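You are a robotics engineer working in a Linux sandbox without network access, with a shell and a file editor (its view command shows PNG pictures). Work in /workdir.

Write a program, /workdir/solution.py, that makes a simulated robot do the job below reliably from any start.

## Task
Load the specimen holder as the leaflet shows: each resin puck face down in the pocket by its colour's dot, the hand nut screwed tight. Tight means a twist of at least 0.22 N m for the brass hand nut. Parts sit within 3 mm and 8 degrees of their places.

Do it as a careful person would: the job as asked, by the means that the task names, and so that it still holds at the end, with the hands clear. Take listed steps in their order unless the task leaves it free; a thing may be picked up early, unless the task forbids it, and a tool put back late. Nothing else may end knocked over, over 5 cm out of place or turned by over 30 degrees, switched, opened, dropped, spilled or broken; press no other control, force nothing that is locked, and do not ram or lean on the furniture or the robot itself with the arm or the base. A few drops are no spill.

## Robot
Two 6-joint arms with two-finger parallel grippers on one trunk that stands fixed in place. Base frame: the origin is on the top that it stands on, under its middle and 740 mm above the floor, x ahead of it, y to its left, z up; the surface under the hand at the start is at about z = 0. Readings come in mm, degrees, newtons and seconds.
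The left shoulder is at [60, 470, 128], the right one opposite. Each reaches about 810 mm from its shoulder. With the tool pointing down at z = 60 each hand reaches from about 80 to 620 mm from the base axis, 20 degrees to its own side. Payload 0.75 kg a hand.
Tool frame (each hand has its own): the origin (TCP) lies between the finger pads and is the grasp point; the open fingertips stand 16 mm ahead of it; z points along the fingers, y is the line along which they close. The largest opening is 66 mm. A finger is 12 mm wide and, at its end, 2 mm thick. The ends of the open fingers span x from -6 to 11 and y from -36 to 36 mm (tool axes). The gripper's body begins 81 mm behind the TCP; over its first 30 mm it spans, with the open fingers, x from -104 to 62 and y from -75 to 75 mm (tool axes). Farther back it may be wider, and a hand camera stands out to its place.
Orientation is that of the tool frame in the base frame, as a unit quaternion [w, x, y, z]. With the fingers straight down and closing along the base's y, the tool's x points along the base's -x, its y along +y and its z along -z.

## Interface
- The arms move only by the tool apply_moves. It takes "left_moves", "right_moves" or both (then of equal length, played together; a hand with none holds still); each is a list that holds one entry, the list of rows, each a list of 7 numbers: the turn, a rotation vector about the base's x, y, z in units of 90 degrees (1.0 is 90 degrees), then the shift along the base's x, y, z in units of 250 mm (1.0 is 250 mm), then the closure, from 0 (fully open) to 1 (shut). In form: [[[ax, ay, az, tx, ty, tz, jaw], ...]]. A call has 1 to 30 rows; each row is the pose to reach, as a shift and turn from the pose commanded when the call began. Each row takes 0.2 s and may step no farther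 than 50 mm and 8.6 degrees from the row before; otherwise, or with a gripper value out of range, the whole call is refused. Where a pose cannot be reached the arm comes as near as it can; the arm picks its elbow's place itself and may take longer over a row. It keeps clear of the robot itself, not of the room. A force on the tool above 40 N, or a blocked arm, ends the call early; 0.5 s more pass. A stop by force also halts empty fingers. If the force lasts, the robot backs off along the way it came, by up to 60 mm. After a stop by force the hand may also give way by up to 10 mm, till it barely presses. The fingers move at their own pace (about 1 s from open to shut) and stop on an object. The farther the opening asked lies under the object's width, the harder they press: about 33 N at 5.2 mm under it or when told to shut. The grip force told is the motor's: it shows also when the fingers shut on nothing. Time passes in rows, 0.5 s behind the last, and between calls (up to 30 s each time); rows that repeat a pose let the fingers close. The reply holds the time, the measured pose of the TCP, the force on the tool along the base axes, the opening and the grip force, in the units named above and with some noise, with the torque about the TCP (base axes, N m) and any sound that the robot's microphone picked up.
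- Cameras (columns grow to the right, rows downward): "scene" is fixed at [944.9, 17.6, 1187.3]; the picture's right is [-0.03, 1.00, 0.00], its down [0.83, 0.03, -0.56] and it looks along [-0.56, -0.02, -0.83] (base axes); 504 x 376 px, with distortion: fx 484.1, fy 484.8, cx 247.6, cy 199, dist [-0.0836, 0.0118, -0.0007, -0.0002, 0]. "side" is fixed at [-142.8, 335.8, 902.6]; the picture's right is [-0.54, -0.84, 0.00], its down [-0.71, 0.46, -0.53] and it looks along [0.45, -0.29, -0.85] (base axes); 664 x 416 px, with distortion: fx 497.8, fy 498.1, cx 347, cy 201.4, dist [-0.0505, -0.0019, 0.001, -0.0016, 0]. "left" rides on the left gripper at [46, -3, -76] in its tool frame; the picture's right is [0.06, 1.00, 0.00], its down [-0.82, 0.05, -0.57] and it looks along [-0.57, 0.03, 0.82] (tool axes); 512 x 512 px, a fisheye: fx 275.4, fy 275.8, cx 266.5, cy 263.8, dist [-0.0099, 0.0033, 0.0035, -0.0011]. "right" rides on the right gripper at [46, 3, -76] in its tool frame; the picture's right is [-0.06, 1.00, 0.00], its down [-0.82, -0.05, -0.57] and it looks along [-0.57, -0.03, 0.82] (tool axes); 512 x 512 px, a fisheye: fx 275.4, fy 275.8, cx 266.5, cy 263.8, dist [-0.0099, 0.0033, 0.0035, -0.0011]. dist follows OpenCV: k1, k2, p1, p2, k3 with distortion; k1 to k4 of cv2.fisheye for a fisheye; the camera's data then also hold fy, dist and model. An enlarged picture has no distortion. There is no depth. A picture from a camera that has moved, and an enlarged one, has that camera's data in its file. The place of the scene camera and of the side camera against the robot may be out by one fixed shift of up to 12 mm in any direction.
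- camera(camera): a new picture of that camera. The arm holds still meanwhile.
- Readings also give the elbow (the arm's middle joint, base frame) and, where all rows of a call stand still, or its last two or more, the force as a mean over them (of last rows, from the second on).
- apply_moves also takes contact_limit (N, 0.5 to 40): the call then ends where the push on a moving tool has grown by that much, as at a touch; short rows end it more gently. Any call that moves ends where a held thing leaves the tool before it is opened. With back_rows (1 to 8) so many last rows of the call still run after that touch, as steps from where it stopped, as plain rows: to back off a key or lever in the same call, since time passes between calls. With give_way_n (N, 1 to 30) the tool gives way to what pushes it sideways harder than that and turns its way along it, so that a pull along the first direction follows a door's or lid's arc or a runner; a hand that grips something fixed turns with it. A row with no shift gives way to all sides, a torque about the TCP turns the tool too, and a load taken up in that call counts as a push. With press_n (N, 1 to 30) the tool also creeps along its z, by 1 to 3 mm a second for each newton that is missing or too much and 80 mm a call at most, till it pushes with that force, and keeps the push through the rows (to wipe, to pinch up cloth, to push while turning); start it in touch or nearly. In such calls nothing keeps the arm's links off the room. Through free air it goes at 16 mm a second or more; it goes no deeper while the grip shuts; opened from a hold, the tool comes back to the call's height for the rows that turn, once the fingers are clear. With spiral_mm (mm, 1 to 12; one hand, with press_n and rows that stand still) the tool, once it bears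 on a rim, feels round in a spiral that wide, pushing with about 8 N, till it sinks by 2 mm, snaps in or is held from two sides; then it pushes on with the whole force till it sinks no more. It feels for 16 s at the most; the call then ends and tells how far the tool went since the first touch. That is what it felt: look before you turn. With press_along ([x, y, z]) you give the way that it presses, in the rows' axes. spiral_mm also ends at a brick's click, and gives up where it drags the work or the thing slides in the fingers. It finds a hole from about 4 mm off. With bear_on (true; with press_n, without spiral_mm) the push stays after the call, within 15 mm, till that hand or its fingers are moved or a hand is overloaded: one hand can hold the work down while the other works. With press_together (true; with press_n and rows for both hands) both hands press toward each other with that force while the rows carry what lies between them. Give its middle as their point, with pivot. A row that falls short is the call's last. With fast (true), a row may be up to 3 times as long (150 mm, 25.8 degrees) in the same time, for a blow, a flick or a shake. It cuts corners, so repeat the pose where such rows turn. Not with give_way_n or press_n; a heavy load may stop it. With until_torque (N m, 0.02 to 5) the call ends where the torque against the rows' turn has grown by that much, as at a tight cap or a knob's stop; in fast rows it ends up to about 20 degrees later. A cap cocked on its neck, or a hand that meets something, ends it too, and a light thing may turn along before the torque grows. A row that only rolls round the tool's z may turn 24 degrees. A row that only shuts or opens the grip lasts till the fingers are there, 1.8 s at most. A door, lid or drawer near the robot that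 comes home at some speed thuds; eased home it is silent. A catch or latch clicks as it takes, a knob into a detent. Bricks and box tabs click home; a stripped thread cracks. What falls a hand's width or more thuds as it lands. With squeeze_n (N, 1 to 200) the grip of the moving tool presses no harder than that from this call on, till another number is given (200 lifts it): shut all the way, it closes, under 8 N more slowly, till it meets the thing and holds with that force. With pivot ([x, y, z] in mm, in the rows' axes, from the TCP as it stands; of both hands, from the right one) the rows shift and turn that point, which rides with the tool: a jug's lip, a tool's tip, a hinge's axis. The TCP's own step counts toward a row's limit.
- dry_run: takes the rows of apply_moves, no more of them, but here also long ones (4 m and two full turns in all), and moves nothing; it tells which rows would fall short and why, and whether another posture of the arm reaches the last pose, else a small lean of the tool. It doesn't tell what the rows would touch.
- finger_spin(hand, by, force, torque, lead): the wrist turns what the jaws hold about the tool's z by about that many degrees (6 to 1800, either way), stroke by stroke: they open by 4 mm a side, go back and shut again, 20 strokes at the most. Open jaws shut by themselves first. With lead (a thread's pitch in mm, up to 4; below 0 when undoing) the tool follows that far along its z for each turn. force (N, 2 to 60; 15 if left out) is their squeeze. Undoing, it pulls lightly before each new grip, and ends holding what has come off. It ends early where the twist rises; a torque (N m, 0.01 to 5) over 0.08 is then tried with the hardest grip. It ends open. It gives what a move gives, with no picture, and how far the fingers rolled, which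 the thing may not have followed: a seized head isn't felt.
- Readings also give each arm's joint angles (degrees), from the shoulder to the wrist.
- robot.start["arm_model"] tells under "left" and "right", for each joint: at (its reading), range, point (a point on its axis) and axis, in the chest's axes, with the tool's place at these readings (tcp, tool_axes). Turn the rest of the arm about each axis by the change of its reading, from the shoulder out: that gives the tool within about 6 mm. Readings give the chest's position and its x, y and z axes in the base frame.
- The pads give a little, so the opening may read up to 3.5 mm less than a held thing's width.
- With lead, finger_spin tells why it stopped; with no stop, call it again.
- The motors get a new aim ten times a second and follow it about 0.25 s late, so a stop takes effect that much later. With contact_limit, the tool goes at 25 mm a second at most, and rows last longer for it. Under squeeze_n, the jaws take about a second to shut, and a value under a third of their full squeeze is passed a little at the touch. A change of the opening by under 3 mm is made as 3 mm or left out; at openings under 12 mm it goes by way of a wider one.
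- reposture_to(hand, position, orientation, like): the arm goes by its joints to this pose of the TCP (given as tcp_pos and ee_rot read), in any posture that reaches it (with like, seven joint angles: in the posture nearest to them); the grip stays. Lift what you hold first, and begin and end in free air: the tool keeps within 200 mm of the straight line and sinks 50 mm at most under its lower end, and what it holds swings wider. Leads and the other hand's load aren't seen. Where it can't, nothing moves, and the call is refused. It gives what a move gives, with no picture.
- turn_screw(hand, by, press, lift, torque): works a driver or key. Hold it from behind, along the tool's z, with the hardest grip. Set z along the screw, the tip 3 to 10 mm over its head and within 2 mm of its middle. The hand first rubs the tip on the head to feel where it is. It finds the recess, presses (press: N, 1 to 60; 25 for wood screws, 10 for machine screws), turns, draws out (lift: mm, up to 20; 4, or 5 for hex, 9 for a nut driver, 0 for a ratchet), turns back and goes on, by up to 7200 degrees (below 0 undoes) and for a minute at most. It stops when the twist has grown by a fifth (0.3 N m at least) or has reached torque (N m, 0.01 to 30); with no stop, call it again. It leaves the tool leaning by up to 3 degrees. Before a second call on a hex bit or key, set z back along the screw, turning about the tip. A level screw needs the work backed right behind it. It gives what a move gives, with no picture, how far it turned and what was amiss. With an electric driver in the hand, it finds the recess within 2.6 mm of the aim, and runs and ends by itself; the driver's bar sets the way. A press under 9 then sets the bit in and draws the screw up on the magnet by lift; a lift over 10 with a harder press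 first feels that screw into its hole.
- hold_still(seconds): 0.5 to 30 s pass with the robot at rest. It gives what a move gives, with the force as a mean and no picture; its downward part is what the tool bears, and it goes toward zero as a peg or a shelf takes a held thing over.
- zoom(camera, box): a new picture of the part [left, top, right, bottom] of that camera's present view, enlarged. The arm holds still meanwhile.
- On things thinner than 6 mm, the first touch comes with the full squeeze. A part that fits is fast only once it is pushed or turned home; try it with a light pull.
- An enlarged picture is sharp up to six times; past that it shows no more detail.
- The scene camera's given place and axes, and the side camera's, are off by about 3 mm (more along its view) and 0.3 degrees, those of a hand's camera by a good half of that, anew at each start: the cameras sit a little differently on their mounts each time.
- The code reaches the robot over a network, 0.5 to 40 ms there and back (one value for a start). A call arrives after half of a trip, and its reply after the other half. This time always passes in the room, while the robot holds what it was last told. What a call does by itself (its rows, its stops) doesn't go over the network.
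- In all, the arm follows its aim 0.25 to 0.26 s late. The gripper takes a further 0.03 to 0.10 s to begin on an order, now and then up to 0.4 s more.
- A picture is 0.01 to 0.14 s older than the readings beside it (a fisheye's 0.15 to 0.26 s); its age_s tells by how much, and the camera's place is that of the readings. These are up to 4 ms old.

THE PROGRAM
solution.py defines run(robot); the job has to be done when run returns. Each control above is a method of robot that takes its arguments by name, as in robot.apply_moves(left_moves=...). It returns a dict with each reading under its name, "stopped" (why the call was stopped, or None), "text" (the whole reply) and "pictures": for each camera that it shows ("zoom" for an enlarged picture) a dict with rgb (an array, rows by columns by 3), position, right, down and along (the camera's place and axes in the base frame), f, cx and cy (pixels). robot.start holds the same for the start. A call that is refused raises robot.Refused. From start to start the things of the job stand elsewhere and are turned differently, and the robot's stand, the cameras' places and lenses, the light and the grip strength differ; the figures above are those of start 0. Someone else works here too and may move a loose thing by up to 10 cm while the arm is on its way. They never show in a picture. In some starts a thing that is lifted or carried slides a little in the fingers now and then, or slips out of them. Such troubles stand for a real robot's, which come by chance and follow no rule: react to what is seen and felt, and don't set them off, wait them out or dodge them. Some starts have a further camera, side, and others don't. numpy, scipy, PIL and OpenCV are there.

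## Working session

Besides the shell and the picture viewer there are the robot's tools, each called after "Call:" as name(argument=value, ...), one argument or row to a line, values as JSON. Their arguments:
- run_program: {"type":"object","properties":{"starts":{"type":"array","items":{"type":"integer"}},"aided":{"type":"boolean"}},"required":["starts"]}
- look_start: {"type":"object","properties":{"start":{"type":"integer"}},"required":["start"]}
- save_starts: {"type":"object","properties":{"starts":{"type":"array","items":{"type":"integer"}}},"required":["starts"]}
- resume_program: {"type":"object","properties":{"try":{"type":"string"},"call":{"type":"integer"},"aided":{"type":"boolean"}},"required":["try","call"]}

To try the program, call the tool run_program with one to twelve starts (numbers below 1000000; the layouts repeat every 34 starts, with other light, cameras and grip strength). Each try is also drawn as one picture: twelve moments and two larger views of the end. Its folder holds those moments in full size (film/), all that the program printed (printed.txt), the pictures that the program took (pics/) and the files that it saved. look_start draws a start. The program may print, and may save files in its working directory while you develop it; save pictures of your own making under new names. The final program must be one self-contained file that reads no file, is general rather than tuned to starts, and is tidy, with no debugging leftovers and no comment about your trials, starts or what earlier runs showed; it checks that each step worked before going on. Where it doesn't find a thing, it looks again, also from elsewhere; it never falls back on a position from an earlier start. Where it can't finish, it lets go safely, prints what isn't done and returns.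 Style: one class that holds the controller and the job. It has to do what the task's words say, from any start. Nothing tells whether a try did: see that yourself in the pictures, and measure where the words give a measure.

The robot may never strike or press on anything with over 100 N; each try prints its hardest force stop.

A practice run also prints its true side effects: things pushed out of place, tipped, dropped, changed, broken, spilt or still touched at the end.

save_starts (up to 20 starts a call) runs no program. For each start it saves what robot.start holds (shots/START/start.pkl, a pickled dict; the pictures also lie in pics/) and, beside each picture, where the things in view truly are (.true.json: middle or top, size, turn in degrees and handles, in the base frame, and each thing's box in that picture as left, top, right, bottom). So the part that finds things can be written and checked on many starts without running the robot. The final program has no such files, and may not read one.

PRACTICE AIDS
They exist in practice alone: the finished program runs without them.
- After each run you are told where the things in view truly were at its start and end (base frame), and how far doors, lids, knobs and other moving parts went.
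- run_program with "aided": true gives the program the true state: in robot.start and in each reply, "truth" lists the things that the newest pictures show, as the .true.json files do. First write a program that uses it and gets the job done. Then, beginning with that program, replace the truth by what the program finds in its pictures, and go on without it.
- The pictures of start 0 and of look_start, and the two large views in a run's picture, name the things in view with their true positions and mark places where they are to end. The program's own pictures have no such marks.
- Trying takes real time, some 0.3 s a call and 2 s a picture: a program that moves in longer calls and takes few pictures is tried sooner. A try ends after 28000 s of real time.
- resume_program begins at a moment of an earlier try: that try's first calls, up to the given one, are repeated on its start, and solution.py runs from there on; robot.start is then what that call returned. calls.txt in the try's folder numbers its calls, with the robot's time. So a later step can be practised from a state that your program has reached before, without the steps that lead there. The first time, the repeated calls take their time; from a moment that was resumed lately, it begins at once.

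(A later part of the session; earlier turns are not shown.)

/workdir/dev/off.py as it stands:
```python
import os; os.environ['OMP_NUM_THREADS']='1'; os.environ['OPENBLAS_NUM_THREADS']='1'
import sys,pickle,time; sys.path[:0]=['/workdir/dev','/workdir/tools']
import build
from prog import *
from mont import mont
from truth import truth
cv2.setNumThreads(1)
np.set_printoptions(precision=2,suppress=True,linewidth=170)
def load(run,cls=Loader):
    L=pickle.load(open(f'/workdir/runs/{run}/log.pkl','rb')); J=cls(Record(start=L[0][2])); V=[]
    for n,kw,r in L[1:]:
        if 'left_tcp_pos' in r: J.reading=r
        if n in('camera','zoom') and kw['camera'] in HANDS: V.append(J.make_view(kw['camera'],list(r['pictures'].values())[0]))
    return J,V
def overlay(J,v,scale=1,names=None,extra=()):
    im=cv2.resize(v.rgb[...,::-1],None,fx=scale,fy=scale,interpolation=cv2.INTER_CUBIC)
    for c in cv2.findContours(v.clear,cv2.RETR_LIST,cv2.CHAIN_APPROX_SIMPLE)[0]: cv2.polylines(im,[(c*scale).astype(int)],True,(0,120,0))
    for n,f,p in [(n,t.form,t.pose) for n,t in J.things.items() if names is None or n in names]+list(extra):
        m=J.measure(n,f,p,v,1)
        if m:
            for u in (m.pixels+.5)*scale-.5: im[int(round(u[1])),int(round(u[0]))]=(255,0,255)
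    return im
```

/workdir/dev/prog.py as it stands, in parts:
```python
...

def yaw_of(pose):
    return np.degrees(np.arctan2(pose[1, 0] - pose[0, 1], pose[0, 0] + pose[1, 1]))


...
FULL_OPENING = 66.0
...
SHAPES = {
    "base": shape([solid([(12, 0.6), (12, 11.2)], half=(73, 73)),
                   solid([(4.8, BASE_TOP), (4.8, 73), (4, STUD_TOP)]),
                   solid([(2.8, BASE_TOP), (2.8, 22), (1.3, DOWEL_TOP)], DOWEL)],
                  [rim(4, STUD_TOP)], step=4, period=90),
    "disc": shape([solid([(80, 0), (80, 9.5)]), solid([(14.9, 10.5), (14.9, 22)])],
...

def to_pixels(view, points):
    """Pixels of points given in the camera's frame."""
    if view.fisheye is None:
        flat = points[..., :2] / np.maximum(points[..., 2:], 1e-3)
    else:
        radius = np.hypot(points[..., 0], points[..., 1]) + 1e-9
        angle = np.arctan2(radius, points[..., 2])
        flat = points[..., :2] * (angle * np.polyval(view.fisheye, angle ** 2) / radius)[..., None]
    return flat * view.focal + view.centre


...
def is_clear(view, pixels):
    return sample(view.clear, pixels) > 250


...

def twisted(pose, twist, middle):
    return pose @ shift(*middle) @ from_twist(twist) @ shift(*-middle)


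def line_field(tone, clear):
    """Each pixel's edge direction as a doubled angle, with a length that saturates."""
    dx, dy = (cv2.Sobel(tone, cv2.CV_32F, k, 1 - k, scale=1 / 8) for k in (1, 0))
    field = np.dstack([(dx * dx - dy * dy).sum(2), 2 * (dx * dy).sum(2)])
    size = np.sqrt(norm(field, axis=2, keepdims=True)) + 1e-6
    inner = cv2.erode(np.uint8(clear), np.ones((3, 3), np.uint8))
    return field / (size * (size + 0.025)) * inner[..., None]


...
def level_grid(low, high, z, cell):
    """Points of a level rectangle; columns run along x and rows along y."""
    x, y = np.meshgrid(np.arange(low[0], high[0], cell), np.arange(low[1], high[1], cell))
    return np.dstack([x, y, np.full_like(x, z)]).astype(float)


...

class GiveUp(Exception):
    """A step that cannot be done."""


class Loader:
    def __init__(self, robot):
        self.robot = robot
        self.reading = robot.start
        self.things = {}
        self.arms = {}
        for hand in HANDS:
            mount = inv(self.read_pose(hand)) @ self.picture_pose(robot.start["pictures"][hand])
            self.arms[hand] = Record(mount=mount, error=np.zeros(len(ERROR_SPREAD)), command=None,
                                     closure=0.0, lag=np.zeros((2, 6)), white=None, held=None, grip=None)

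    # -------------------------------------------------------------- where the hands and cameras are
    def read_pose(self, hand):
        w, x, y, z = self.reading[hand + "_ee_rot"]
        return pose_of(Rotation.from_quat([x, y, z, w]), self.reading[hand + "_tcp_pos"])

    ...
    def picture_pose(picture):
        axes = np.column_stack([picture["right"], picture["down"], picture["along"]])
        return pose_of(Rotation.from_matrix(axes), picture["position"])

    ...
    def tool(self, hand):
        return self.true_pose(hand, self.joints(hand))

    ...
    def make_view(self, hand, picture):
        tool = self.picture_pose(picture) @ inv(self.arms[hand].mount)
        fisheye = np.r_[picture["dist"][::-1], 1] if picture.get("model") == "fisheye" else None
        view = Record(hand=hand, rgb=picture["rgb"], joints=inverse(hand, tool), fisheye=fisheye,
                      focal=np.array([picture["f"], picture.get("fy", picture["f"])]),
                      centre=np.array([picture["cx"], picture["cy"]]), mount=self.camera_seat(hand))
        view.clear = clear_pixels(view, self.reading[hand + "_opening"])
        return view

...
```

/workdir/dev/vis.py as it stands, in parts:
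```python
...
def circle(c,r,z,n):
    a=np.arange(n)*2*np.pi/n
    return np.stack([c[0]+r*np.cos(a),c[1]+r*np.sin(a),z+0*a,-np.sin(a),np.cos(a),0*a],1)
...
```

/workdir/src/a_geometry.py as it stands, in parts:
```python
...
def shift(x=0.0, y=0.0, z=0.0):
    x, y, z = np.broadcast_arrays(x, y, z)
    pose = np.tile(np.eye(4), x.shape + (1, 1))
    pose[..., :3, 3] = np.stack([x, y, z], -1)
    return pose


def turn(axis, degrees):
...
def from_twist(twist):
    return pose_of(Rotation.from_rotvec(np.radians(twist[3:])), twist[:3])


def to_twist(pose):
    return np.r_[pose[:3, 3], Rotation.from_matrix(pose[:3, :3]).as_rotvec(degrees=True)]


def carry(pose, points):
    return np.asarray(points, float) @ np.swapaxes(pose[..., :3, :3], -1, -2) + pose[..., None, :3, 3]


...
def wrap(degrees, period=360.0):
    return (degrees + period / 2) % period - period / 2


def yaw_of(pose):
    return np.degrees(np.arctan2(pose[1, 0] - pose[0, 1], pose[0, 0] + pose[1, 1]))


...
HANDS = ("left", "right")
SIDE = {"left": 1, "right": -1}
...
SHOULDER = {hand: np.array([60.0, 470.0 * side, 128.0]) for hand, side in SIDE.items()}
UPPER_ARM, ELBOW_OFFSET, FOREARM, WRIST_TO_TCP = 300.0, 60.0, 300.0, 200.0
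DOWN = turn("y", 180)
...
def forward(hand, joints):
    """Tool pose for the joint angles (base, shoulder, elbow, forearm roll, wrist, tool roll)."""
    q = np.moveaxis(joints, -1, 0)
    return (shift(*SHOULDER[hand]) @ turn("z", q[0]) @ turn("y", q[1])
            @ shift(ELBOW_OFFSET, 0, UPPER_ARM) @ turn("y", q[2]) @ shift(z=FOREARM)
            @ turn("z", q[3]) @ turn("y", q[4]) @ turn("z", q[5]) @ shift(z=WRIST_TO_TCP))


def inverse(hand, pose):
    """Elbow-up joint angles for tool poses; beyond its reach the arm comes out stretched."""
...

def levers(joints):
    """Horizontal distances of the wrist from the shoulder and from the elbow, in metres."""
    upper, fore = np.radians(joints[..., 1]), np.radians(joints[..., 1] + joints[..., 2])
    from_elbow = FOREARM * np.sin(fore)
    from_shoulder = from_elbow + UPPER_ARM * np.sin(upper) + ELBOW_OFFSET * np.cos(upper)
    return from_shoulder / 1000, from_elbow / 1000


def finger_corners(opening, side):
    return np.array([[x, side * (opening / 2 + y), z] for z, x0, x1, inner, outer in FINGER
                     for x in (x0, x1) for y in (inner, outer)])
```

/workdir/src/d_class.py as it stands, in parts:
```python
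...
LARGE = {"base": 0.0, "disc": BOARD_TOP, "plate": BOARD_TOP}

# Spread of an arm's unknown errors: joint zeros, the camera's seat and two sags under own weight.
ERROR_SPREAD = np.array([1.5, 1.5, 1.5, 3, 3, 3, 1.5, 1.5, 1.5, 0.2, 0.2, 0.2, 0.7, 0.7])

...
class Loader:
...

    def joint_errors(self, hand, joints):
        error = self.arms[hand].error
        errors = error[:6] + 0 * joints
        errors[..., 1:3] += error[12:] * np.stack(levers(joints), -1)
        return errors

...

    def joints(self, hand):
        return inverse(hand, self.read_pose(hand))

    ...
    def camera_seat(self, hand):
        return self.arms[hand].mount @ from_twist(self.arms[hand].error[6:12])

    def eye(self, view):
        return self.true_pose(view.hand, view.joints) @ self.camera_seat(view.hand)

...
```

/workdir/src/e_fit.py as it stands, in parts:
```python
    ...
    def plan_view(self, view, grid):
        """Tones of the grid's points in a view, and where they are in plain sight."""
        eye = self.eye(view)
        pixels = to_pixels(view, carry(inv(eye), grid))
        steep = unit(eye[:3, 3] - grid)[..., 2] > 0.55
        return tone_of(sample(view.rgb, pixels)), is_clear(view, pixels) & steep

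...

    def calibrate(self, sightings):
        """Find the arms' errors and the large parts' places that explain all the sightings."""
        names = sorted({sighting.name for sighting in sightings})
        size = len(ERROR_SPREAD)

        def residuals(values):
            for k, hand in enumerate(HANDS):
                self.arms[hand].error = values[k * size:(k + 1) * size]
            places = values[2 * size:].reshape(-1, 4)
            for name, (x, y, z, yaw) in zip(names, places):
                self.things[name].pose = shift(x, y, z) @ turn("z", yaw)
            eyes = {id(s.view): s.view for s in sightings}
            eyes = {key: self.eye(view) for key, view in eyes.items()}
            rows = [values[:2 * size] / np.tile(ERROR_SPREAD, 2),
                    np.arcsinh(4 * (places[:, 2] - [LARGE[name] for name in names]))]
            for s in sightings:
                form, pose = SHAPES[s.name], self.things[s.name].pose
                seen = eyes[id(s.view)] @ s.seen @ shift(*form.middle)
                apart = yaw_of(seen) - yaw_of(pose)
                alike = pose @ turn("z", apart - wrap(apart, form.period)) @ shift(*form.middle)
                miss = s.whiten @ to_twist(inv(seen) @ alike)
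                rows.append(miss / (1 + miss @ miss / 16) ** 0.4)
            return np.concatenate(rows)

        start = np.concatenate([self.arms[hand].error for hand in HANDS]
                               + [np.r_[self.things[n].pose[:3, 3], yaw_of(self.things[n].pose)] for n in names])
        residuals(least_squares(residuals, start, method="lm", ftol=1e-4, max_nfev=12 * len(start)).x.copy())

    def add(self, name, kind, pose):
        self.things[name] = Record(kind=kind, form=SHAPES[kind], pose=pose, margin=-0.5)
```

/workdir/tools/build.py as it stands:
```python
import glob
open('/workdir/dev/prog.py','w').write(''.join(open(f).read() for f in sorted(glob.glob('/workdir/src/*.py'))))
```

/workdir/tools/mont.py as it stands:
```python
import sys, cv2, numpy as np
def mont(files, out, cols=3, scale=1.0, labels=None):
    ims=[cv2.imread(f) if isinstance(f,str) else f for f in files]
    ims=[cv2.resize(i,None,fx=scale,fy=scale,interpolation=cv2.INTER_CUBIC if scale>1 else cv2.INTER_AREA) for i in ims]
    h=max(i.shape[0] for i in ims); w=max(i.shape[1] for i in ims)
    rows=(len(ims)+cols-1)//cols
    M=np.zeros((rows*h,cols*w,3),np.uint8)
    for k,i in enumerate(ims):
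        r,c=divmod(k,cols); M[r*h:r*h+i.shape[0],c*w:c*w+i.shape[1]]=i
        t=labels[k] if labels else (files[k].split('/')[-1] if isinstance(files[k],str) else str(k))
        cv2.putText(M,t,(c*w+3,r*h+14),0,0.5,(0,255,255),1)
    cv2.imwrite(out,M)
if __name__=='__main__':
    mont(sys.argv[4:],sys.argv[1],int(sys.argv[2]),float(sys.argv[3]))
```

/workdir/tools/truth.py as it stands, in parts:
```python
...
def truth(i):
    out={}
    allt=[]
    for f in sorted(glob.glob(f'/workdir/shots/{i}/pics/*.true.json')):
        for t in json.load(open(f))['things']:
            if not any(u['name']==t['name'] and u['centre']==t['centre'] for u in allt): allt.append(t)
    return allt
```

```bash
cd /workdir
python3 - <<'E'
p='src/d_class.py'; s=open(p).read()
a=s.index('    def joint_errors('); b=s.index('    def joints(self')
s=s[:a]+'''    def stand(self, hand):
        """Where the arm's foot truly is against where it is meant to be."""
        z, roll, pitch = self.arms[hand].error[12:]
        return twisted(np.eye(4), np.array([0, 0, z, roll, pitch, 0]), SHOULDER[hand])

    def true_pose(self, hand, joints):
        return self.stand(hand) @ forward(hand, joints + self.arms[hand].error[:6])

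    def joints_for(self, hand, pose):
        """The joint readings at which the tool truly has this pose."""
        return inverse(hand, inv(self.stand(hand)) @ pose) - self.arms[hand].error[:6]

'''+s[b:]
s=s.replace('''joint zeros, the camera's seat and two sags under own weight.
ERROR_SPREAD = np.array([1.5, 1.5, 1.5, 3, 3, 3, 1.5, 1.5, 1.5, 0.2, 0.2, 0.2, 0.7, 0.7])''','''joint zeros, the camera's seat, the foot's height and tilt.
ERROR_SPREAD = np.array([0.8, 0.6, 0.6, 2.5, 2.5, 2.5, 1.2, 1.2, 1.8, 0.15, 0.15, 0.15, 1, 0.25, 0.25])''')
open(p,'w').write(s)
p='src/a_geometry.py'; s=open(p).read()
a=s.index('def levers('); b=s.index('def finger_corners(')
s=s[:a]+'''def friction_lag(joints):
    """How far each joint stays from its command while its angle grows, and while it shrinks."""
    upper, fore = np.radians(joints[..., 1]), np.radians(joints[..., 1] + joints[..., 2])
    lever = UPPER_ARM * np.sin(upper) + ELBOW_OFFSET * np.cos(upper) + FOREARM * np.sin(fore)
    lag = np.tile([[-0.15, 0.1, 0.03, -0.28, -0.27, -0.22], [0.15, 0, 0.95, 0.28, 0.22, 0.22]],
                  lever.shape + (1, 1))
    lag[..., 1, 1] = np.maximum(0.0045 * lever - 0.25, 0.4)
    return lag


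'''+s[b:]
s=s.replace('''def carry(pose''','''def twisted(pose, twist, middle):
    """The pose after a twist in its own axes about the given point."""
    return pose @ shift(*middle) @ from_twist(twist) @ shift(*-middle)


def carry(pose''')
s=s.replace('''def to_twist(pose):
    return np.r_[pose[:3, 3], Rotation.from_matrix(pose[:3, :3]).as_rotvec(degrees=True)]''','''def to_twist(pose):
    return np.concatenate([pose[..., :3, 3], Rotation.from_matrix(pose[..., :3, :3]).as_rotvec(degrees=True)], -1)''')
s=s.replace("return np.degrees(np.arctan2(pose[1, 0] - pose[0, 1], pose[0, 0] + pose[1, 1]))","return np.degrees(np.arctan2(pose[..., 1, 0] - pose[..., 0, 1], pose[..., 0, 0] + pose[..., 1, 1]))")
open(p,'w').write(s)
p='src/c_pictures.py'; s=open(p).read()
a=s.index('def twisted('); b=s.index('def line_field(')
s=s[:a]+s[b:]
open(p,'w').write(s)
p='src/e_fit.py'; s=open(p).read()
a=s.index('    def calibrate('); b=s.index('    def add(')
s=s[:a]+'''    def calibrate(self, sightings):
        """Find the arms' errors and the large parts' places that explain all the sightings."""
        sightings = sorted(sightings, key=lambda s: s.view.hand)
        names = sorted({s.name for s in sightings})
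        joints = [np.reshape([s.view.joints for s in sightings if s.view.hand == hand], (-1, 6)) for hand in HANDS]
        which = [names.index(s.name) for s in sightings]
        middles = np.array([shift(*SHAPES[s.name].middle) for s in sightings])
        periods = np.array([SHAPES[s.name].period for s in sightings])
        seen, whiten = np.array([s.seen for s in sightings]), np.array([s.whiten for s in sightings])

        def residuals(values):
            errors, places = np.split(values.copy(), [2 * len(ERROR_SPREAD)])
            errors, (x, y, z, yaw) = errors.reshape(2, -1), places.reshape(-1, 4).T
            poses = shift(x, y, z) @ turn("z", yaw)
            for name, pose in zip(names, poses):
                self.things[name].pose = pose
            for hand, error in zip(HANDS, errors):
                self.arms[hand].error = error
            found = np.concatenate([self.true_pose(hand, q) @ self.camera_seat(hand)
                                    for hand, q in zip(HANDS, joints)]) @ seen
            apart = yaw_of(found) - yaw[which]
            alike = poses[which] @ turn("z", apart - wrap(apart, periods))
            miss = np.einsum("kij,kj->ki", whiten, to_twist(inv(found @ middles) @ alike @ middles))
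            miss /= (1 + (miss ** 2).sum(1, keepdims=True) / 16) ** 0.4
            return np.r_[(errors / ERROR_SPREAD).ravel(), miss.ravel(),
                         np.arcsinh(5 * (z - [LARGE[name] for name in names]))]

        start = np.concatenate([self.arms[hand].error for hand in HANDS]
                               + [np.r_[self.things[n].pose[:3, 3], yaw_of(self.things[n].pose)] for n in names])
        residuals(least_squares(residuals, start, method="lm", ftol=1e-3, max_nfev=8 * len(start)).x)

'''+s[b:]
open(p,'w').write(s)
E
cd dev; python3 t1.py 008_start{0,7,29,32} && python3 - <<'E'
from off import *
J,V=load('008_start7'); g=level_grid((60,-520),(580,520),15,2)
def cov(vs): return sum(J.plan_view(v,g)[1].astype(int) for v in vs)
import copy
def fake(h,x,y,z,yaw,lean,side):
    m=SIDE[h]; v=copy.copy([u for u in V if u.hand==h][0]); v.joints=inverse(h,shift(x,m*y,z)@turn('z',m*yaw)@turn('y',-lean)@turn('x',m*side)@DOWN); print(h,v.joints) if h=='left' else 0; return v
A=[(330,230,215,0,-8,0),(330,40,190,-60,0,0),(230,210,190,-135,-15,0),(250,330,170,-80,12,0),(390,260,180,50,-15,0),(330,150,130,-25,10,15)]
B=[(340,240,215,0,-10,0),(400,270,180,50,-15,0),(330,170,130,-25,10,15),(330,30,190,-40,-5,0),(290,50,170,-120,5,0),(230,210,190,-135,-15,0),(260,310,170,-80,0,0),(330,330,200,20,10,0)]
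ims=[]
for S in (A,B):
    c=cov([fake(h,*s) for h in HANDS for s in S]); im=cv2.applyColorMap(np.uint8(np.clip(c,0,6)*42),cv2.COLORMAP_JET)
    for i in range(34):
        for t in truth(i):
            if 'puck' in t['name'] or 'pin' in t['name'] or 'nut' in t['name']: cv2.circle(im,(int((t['centre'][0]-60)/2),int((t['centre'][1]+520)/2)),1,(255,255,255),-1)
    ims.append(im[::-1].copy())
mont(ims,'/workdir/v/a.png',2,1.5)
E
```

```text
008_start0 bd|bd|d||d|d|bp|bd|p||p|p| 14 t 7.9 0.6
  left [ 0.13 -0.2  -0.04 -0.9  -0.59  3.35 -0.09 -0.48 -1.68 -0.01 -0.02  0.   -0.07  0.12  0.07]
  right [-1.4  -0.05  0.29  2.4   0.81 -1.37  1.61  0.87 -0.25 -0.07  0.07  0.01  0.14 -0.24 -0.28]
   base [ 0.75 -2.55  0.09] -0.8 n 4 mean [-0.29  0.22  0.58  0.13 -0.02 -0.03] sd [1.44 0.45 0.73 0.1  0.2  0.07]
   disc [ 1.72 -2.29 -0.03] -0.0 n 6 mean [ 0.01 -0.05  0.28 -0.02 -0.15 -0.02] sd [0.33 0.26 0.5  0.25 0.3  0.05]
   plate [-0.34 -1.71 -0.06] -0.5 n 4 mean [ 0.01 -0.05  0.19 -0.16  0.17  0.01] sd [0.23 0.24 0.15 0.23 0.15 0.04]
008_start7 bd|bd|d||d|d|bp|bd|p||p|p| 13 t 8.0 0.5
  left [ 0.24 -0.16  0.11  0.45  0.56 -0.28  0.87 -0.22 -1.33 -0.09 -0.02 -0.03  0.3   0.17 -0.07]
  right [-0.47 -0.35  0.27  1.67 -0.74  1.73  0.2  -0.5  -2.72  0.02 -0.03 -0.02 -0.08 -0.07  0.06]
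   base [2.69 2.09 0.11] 0.4 n 4 mean [-0.02  0.17  0.35  0.03 -0.01  0.02] sd [0.03 1.05 0.56 0.12 0.05 0.21]
   disc [ 1.36  2.43 -0.09] 0.3 n 5 mean [-0.01 -0.07  0.34 -0.18 -0.04 -0.01] sd [0.11 0.1  0.48 0.2  0.35 0.08]
   plate [ 2.61  1.85 -0.02] 0.4 n 4 mean [ 0.   -0.04  0.28 -0.15 -0.04  0.01] sd [0.24 0.21 0.31 0.09 0.21 0.1 ]
008_start29 bd|b|d||d|d|p|bp|p||p|p| 12 t 7.9 0.5
  left [-0.28 -0.34  0.19 -0.36  0.1   1.57 -0.12  0.45  0.81 -0.04 -0.09 -0.05 -0.01 -0.05  0.19]
  right [-0.43  0.03  0.05 -0.47  2.38 -1.87  0.53  0.43  1.08 -0.02  0.08  0.04  0.26 -0.02 -0.09]
   base [-3.89 -2.85  0.06] -0.0 n 3 mean [-0.49  0.04  0.36  0.02 -0.1  -0.  ] sd [0.99 0.05 0.7  0.17 0.09 0.02]
   disc [-1.58 -3.   -0.03] -0.1 n 4 mean [ 0.1  -0.02  0.37 -0.06 -0.17 -0.01] sd [0.1  0.24 0.34 0.26 0.25 0.11]
   plate [-4.98 -2.96 -0.03] -0.8 n 5 mean [-0.05 -0.07  0.22 -0.18 -0.02 -0.02] sd [0.17 0.07 0.15 0.16 0.19 0.06]
008_start32 bd|bd|d||d|d|p|b|p||p|p| 12 t 7.6 0.5
  left [ 0.2  -0.15 -0.19  0.54  1.76  1.39  1.17  0.5  -0.84  0.02  0.07  0.04  0.02 -0.04  0.15]
  right [ 0.5   0.16 -0.34 -1.17  0.77 -0.79  0.49 -0.1  -2.1   0.04  0.04  0.01  0.05 -0.05  0.06]
   base [-2.11 -0.39  0.05] 0.0 n 3 mean [ 0.03 -0.05 -0.06  0.21 -0.06 -0.  ] sd [0.02 0.3  0.11 0.14 0.08 0.12]
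   disc [-3.46  0.37 -0.04] 0.4 n 5 mean [ 0.02 -0.06  0.31 -0.21 -0.14 -0.01] sd [0.11 0.1  0.43 0.1  0.22 0.03]
   plate [-1.07 -0.77 -0.01] 0.1 n 4 mean [-0.   -0.01  0.12 -0.11  0.03  0.  ] sd [0.07 0.07 0.17 0.15 0.08 0.1 ]
left [-38.86   4.36  87.45  -5.02  94.41 -38.98]
left [-57.88  32.14  50.22  -0.    97.64   2.12]
left [-65.78  -5.81 105.28  14.04  86.08  67.57]
left [-28.45 -27.81 128.51  -9.86  72.02  54.  ]
left [-25.12   8.61  89.52 -14.52  85.94 -73.57]
left [-58.32  13.24  93.42  18.69  74.28 -39.89]
left [-36.16   5.78  85.83  -5.92  96.45 -36.41]
left [-23.25   9.57  88.22 -14.37  86.73 -71.85]
left [-56.8   10.21  97.73  18.85  72.62 -38.89]
left [-57.87  41.01  34.67  -1.62 109.08 -18.34]
left [-59.48  22.52  69.95  -4.37  85.08  60.8 ]
left [-65.78  -5.81 105.28  14.04  86.08  67.57]
left [-38.66 -18.35 120.2   -0.    78.14  41.34]
left [-32.61 -14.3  111.3    8.14  77.02 -54.03]
```

View /workdir/v/a.png

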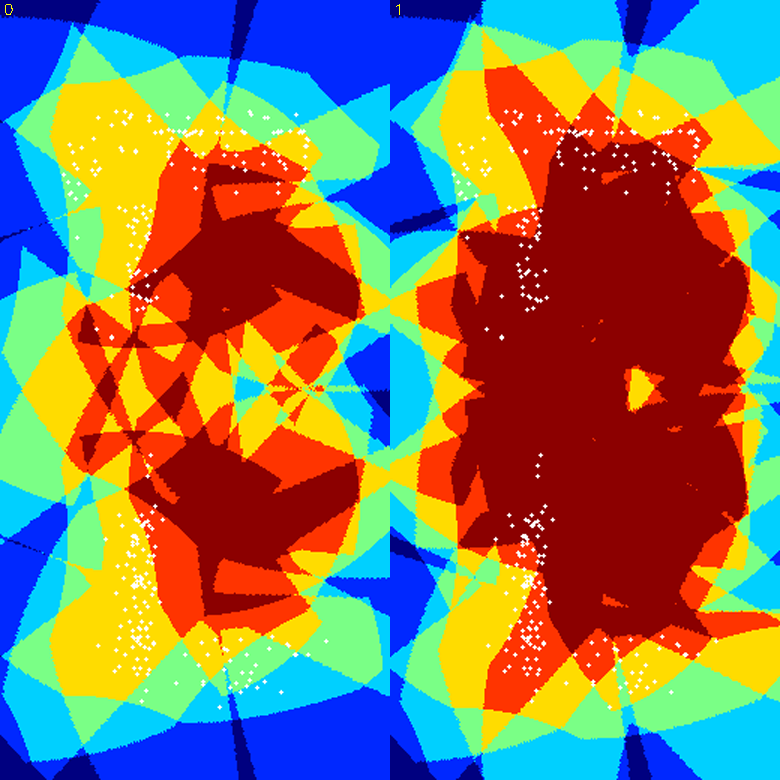

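```bash
cd /workdir && cat > src/f_motion.py <<'E'

    # -------------------------------------------------------------- moving

    def call(self, control, **arguments):
        reply = getattr(self.robot, control)(**arguments)
        if "left_tcp_pos" in reply:
            self.reading = reply
        return reply

    def resync(self, hand):
        """Command the pose that the hand has, so that its command is known."""
        joints = self.joints(hand)
        command = forward(hand, joints - friction_lag(joints).mean(0))
        x, y, z, w = Rotation.from_matrix(command[:3, :3]).as_quat().tolist()
        self.call("reposture_to", hand=hand, position=command[:3, 3].tolist(), orientation=[w, x, y, z],
                  like=list(self.reading[hand + "_joint angles"]))
        self.arms[hand].command = command

    def rows(self, hand, poses):
        arm = self.arms[hand]
        turns = Rotation.from_matrix(poses[:, :3, :3] @ arm.command[:3, :3].T).as_rotvec(degrees=True)
        shifts = poses[:, :3, 3] - arm.command[:3, 3]
        return {hand + "_moves": [np.column_stack([turns / 90, shifts / 250,
                                                   np.full(len(poses), arm.closure)]).tolist()]}

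    def send(self, hand, commands, **limits):
        """Play joint commands. A move that is stopped or falls short raises Setback."""
        arm = self.arms[hand]
        commands = np.vstack([inverse(hand, arm.command), commands])
        while True:
            poses = forward(hand, commands)
            steps = to_twist(inv(poses[:-1]) @ poses[1:])
            long = np.flatnonzero((norm(steps[:, :3], axis=1) > 48) | (norm(steps[:, 3:], axis=1) > 8.3))
            if not len(long):
                break
            commands = np.insert(commands, long + 1, (commands[long] + commands[long + 1]) / 2, axis=0)
        for batch in np.array_split(poses[1:], (len(poses) + 28) // 30):
            reply = self.call("apply_moves", **self.rows(hand, batch), **limits)
            arm.command = batch[-1]
            trouble = reply["stopped"] or next((key for key in reply if "out of reach" in key), None)
            if trouble:
                self.resync(hand)
                raise Setback(f"the {hand} hand stopped: {trouble}")

    def follow(self, hand, path, learn=False):
        """Lead the joints along a path, commanding ahead of each by what its friction holds back."""
        arm = self.arms[hand]
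        start = self.joints(hand)
        path = np.vstack([path, path[-1]])
        sense = np.clip(np.diff(np.vstack([start, path]), axis=0) / 0.02, -1, 1)
        sense[-1] = np.clip((path[-1] - np.vstack([start, path])[max(len(path) - 5, 0)]) / 0.04, -1, 1)
        path, sense = np.vstack([path, path[-1], path[-1]]), np.vstack([sense, sense[-1], np.zeros(6)])
        rising, falling = np.moveaxis(friction_lag(path) + arm.lag, 1, 0)
        self.send(hand, path - rising * (1 + sense) / 2 - falling * (1 - sense) / 2)
        if learn:
            miss = np.clip(self.joints(hand) - path[-1], -0.4, 0.4)
            arm.lag = np.clip(arm.lag + 0.6 * miss * [sense[-2] > -0.99, sense[-2] < 0.99], -0.8, 0.8)

    def line(self, hand, start, end, pace=12.0):
        """Joint path of a straight move that eases in and out, at about pace mm a row."""
        twist = to_twist(inv(start) @ end)
        count = int(max(norm(twist[:3]), 4 * norm(twist[3:])) / pace + 1.7)
        return self.joints_for(hand, np.array([start @ from_twist(twist * part) for part in eased(count)]))

    def glide(self, hand, target, pace=12.0, learn=True):
        self.follow(hand, self.line(hand, self.tool(hand), target, pace), learn)

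    def settle(self, hand, target, tolerance=0.35):
        """Correct in free air till the tool is at the target."""
        for _ in range(6):
            miss = to_twist(inv(target) @ self.tool(hand))
            if norm(miss[:3]) < tolerance and norm(miss[3:]) < 1.5 * tolerance:
                return
            self.glide(hand, target)

    def set_fingers(self, hand, opening, squeeze=200):
        """Open the fingers to so many mm, or with 0 shut them; gives the opening reached."""
        arm = self.arms[hand]
        arm.closure = float(np.clip(1 - opening / FULL_OPENING, 0, 1))
        self.send(hand, [inverse(hand, arm.command)] * 3, squeeze_n=squeeze)
        return self.reading[hand + "_opening"]

    def picture(self, hand, centre=None, radius=None):
        """A whole picture of the hand's camera, or an enlarged one of a ball in the room."""
        if centre is None:
            return self.make_view(hand, self.call("camera", camera=hand)["pictures"][hand])
        lens, size = self.arms[hand].lens, self.arms[hand].size
        seen = carry(inv(self.tool(hand) @ self.camera_seat(hand)), [centre])[0]
        half = np.clip(lens.focal[0] * radius / norm(seen), size / 12, size / 2 - 1)
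        middle = np.clip(to_pixels(lens, seen), half, size - half)
        box = [int(value) for value in np.r_[middle - half, middle + half]]
        return self.make_view(hand, self.call("zoom", camera=hand, box=box)["pictures"]["zoom"])
E
python3 - <<'E'
p='src/d_class.py'; s=open(p).read()
s=s.replace('''class GiveUp(Exception):
    """A step that cannot be done."""
''','''# Survey poses of the left hand, mirrored for the right: x, y, z, yaw, lean ahead, lean aside.
SURVEY = [(340, 240, 215, 0, -10, 0), (400, 270, 180, 50, -15, 0), (330, 170, 130, -25, 10, 15),
          (330, 30, 190, -40, -5, 0), (290, 50, 170, -120, 5, 0), (230, 210, 190, -135, -15, 0),
          (260, 310, 170, -80, 0, 0), (330, 330, 200, 20, 10, 0)]
REST = {hand: shift(270, 440 * side, 250) @ DOWN for hand, side in SIDE.items()}


class Setback(Exception):
    """A step that did not work out this time."""
''')
s=s.replace('''            mount = inv(self.read_pose(hand)) @ self.picture_pose(robot.start["pictures"][hand])
            self.arms[hand] = Record(mount=mount, error=np.zeros(len(ERROR_SPREAD)), command=None,
                                     closure=0.0, lag=np.zeros((2, 6)), white=None, held=None, grip=None)
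''','''            picture = robot.start["pictures"][hand]
            self.arms[hand] = Record(
                mount=inv(self.read_pose(hand)) @ self.picture_pose(picture), lens=lens_of(picture),
                size=len(picture["rgb"]), white=None, error=np.zeros(len(ERROR_SPREAD)),
                lag=np.zeros((2, 6)), command=None, closure=0.0, held=None, grip=None)
''')
a=s.index('        fisheye = np.r_'); b=s.index('        view.clear')
s=s[:a]+'''        view = Record(hand=hand, rgb=picture["rgb"], joints=inverse(hand, tool),
                      mount=self.camera_seat(hand), **vars(lens_of(picture)))
'''+s[b:]
open(p,'w').write(s)
p='src/c_pictures.py'; s=open(p).read()
s=s.replace('''def to_pixels(view''','''def lens_of(picture):
    return Record(focal=np.array([picture["f"], picture.get("fy", picture["f"])]),
                  centre=np.array([picture["cx"], picture["cy"]]),
                  fisheye=np.r_[picture["dist"][::-1], 1] if picture.get("model") == "fisheye" else None)


def to_pixels(view''')
open(p,'w').write(s)
p='src/a_geometry.py'; s=open(p).read()
s=s.replace('''def yaw_of(''','''def eased(count):
    """So many shares of a way, from just after its start to its end, slow at both ends."""
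    part = np.arange(1, count + 1) / count
    return part * part * (3 - 2 * part)


def yaw_of(''')
open(p,'w').write(s)
E
cat > dev/wrap.py <<'E'
import os; os.environ['OMP_NUM_THREADS']='1'; os.environ['OPENBLAS_NUM_THREADS']='1'
import sys,pickle,time,traceback; sys.path[:0]=['/workdir/dev','/workdir/tools']
from prog import *
cv2.setNumThreads(1)
np.set_printoptions(precision=2,suppress=True,linewidth=170)
START=int(os.getcwd().split('start')[-1].split('_')[0]) if 'start' in os.getcwd() else 0
class Logged(Loader):
    def __init__(s,robot):
        s.logf=open('log.stream','wb'); pickle.dump(('start',{},robot.start),s.logf); s.n=0; s.txt=open('dbg.txt','w',buffering=1); super().__init__(robot)
    def call(s,c,**kw):
        r=super().call(c,**kw); s.n+=1; pickle.dump((c,kw,r),s.logf); s.logf.flush(); return r
    def say(s,*a): print('[%d t%.0f cpu%.0f]'%(s.n,s.reading['time'],time.process_time()),*a,file=s.txt)
E
python3 - <<'E'
p='/workdir/dev/off.py'; s=open(p).read()
s=s.replace('''def load(run,cls=Loader):
    L=pickle.load(open(f'/workdir/runs/{run}/log.pkl','rb'));''','''def readlog(run):
    if os.path.exists(f'/workdir/runs/{run}/log.pkl'): return pickle.load(open(f'/workdir/runs/{run}/log.pkl','rb'))
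    f=open(f'/workdir/runs/{run}/log.stream','rb'); L=[]
    while True:
        try: L.append(pickle.load(f))
        except Exception: return L
def load(run,cls=Loader):
    L=readlog(run);''')
open(p,'w').write(s)
E
cat > solution.py <<'E'
import sys; sys.path[:0]=['/workdir/dev']
from wrap import *
def swing(J,h,T):
    a,b=J.joints(h),J.joints_for(h,T); P=forward(h,a+(b-a)*np.linspace(0,1,9)[:,None]); st=to_twist(inv(P[:-1])@P[1:])
    n=int(max(norm(st[:,:3],axis=1).sum()/30,norm(st[:,3:],axis=1).sum()/5.5))+2
    J.follow(h,a+(b-a)*eased(n)[:,None])
def run(robot):
    J=Logged(robot)
    for h in HANDS: J.resync(h); swing(J,h,REST[h])
    for h in HANDS:
        m=SIDE[h]
        for x,y,z,yaw,lean,side in SURVEY:
            swing(J,h,shift(x,m*y,z)@turn('z',m*yaw)@turn('y',-lean)@turn('x',m*side)@DOWN); J.picture(h)
        if START%3==0 and h=='left':
          for p in ((300,-20,130),(330,300,130),(260,60,130)):
            T=shift(*p)@turn('z',-60)@DOWN; swing(J,h,shift(z=30)@T)
            def miss(T): return to_twist(inv(T)@J.tool(h))
            for d in ((0,0,0),(0,0,-10),(1,0,-10),(1,1,-10),(0,-1,-10),(0,-1,-20),(0,-1,-30)):
                U=shift(*d)@T; out=[]
                for k in range(3):
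                    J.glide(h,U,pace=4); out.append(norm(miss(U)[:3]))
                    if out[-1]<.35: break
                J.say(p,d,np.array(out),miss(U),J.arms[h].lag.ravel())
            J.call('hold_still',seconds=3); J.say('held',miss(U))
            for o in (0,40,34,66): J.say('open',o,J.set_fingers(h,o),miss(U))
        swing(J,h,REST[h])
E
python3 tools/build.py
```

```text
(no output)
```

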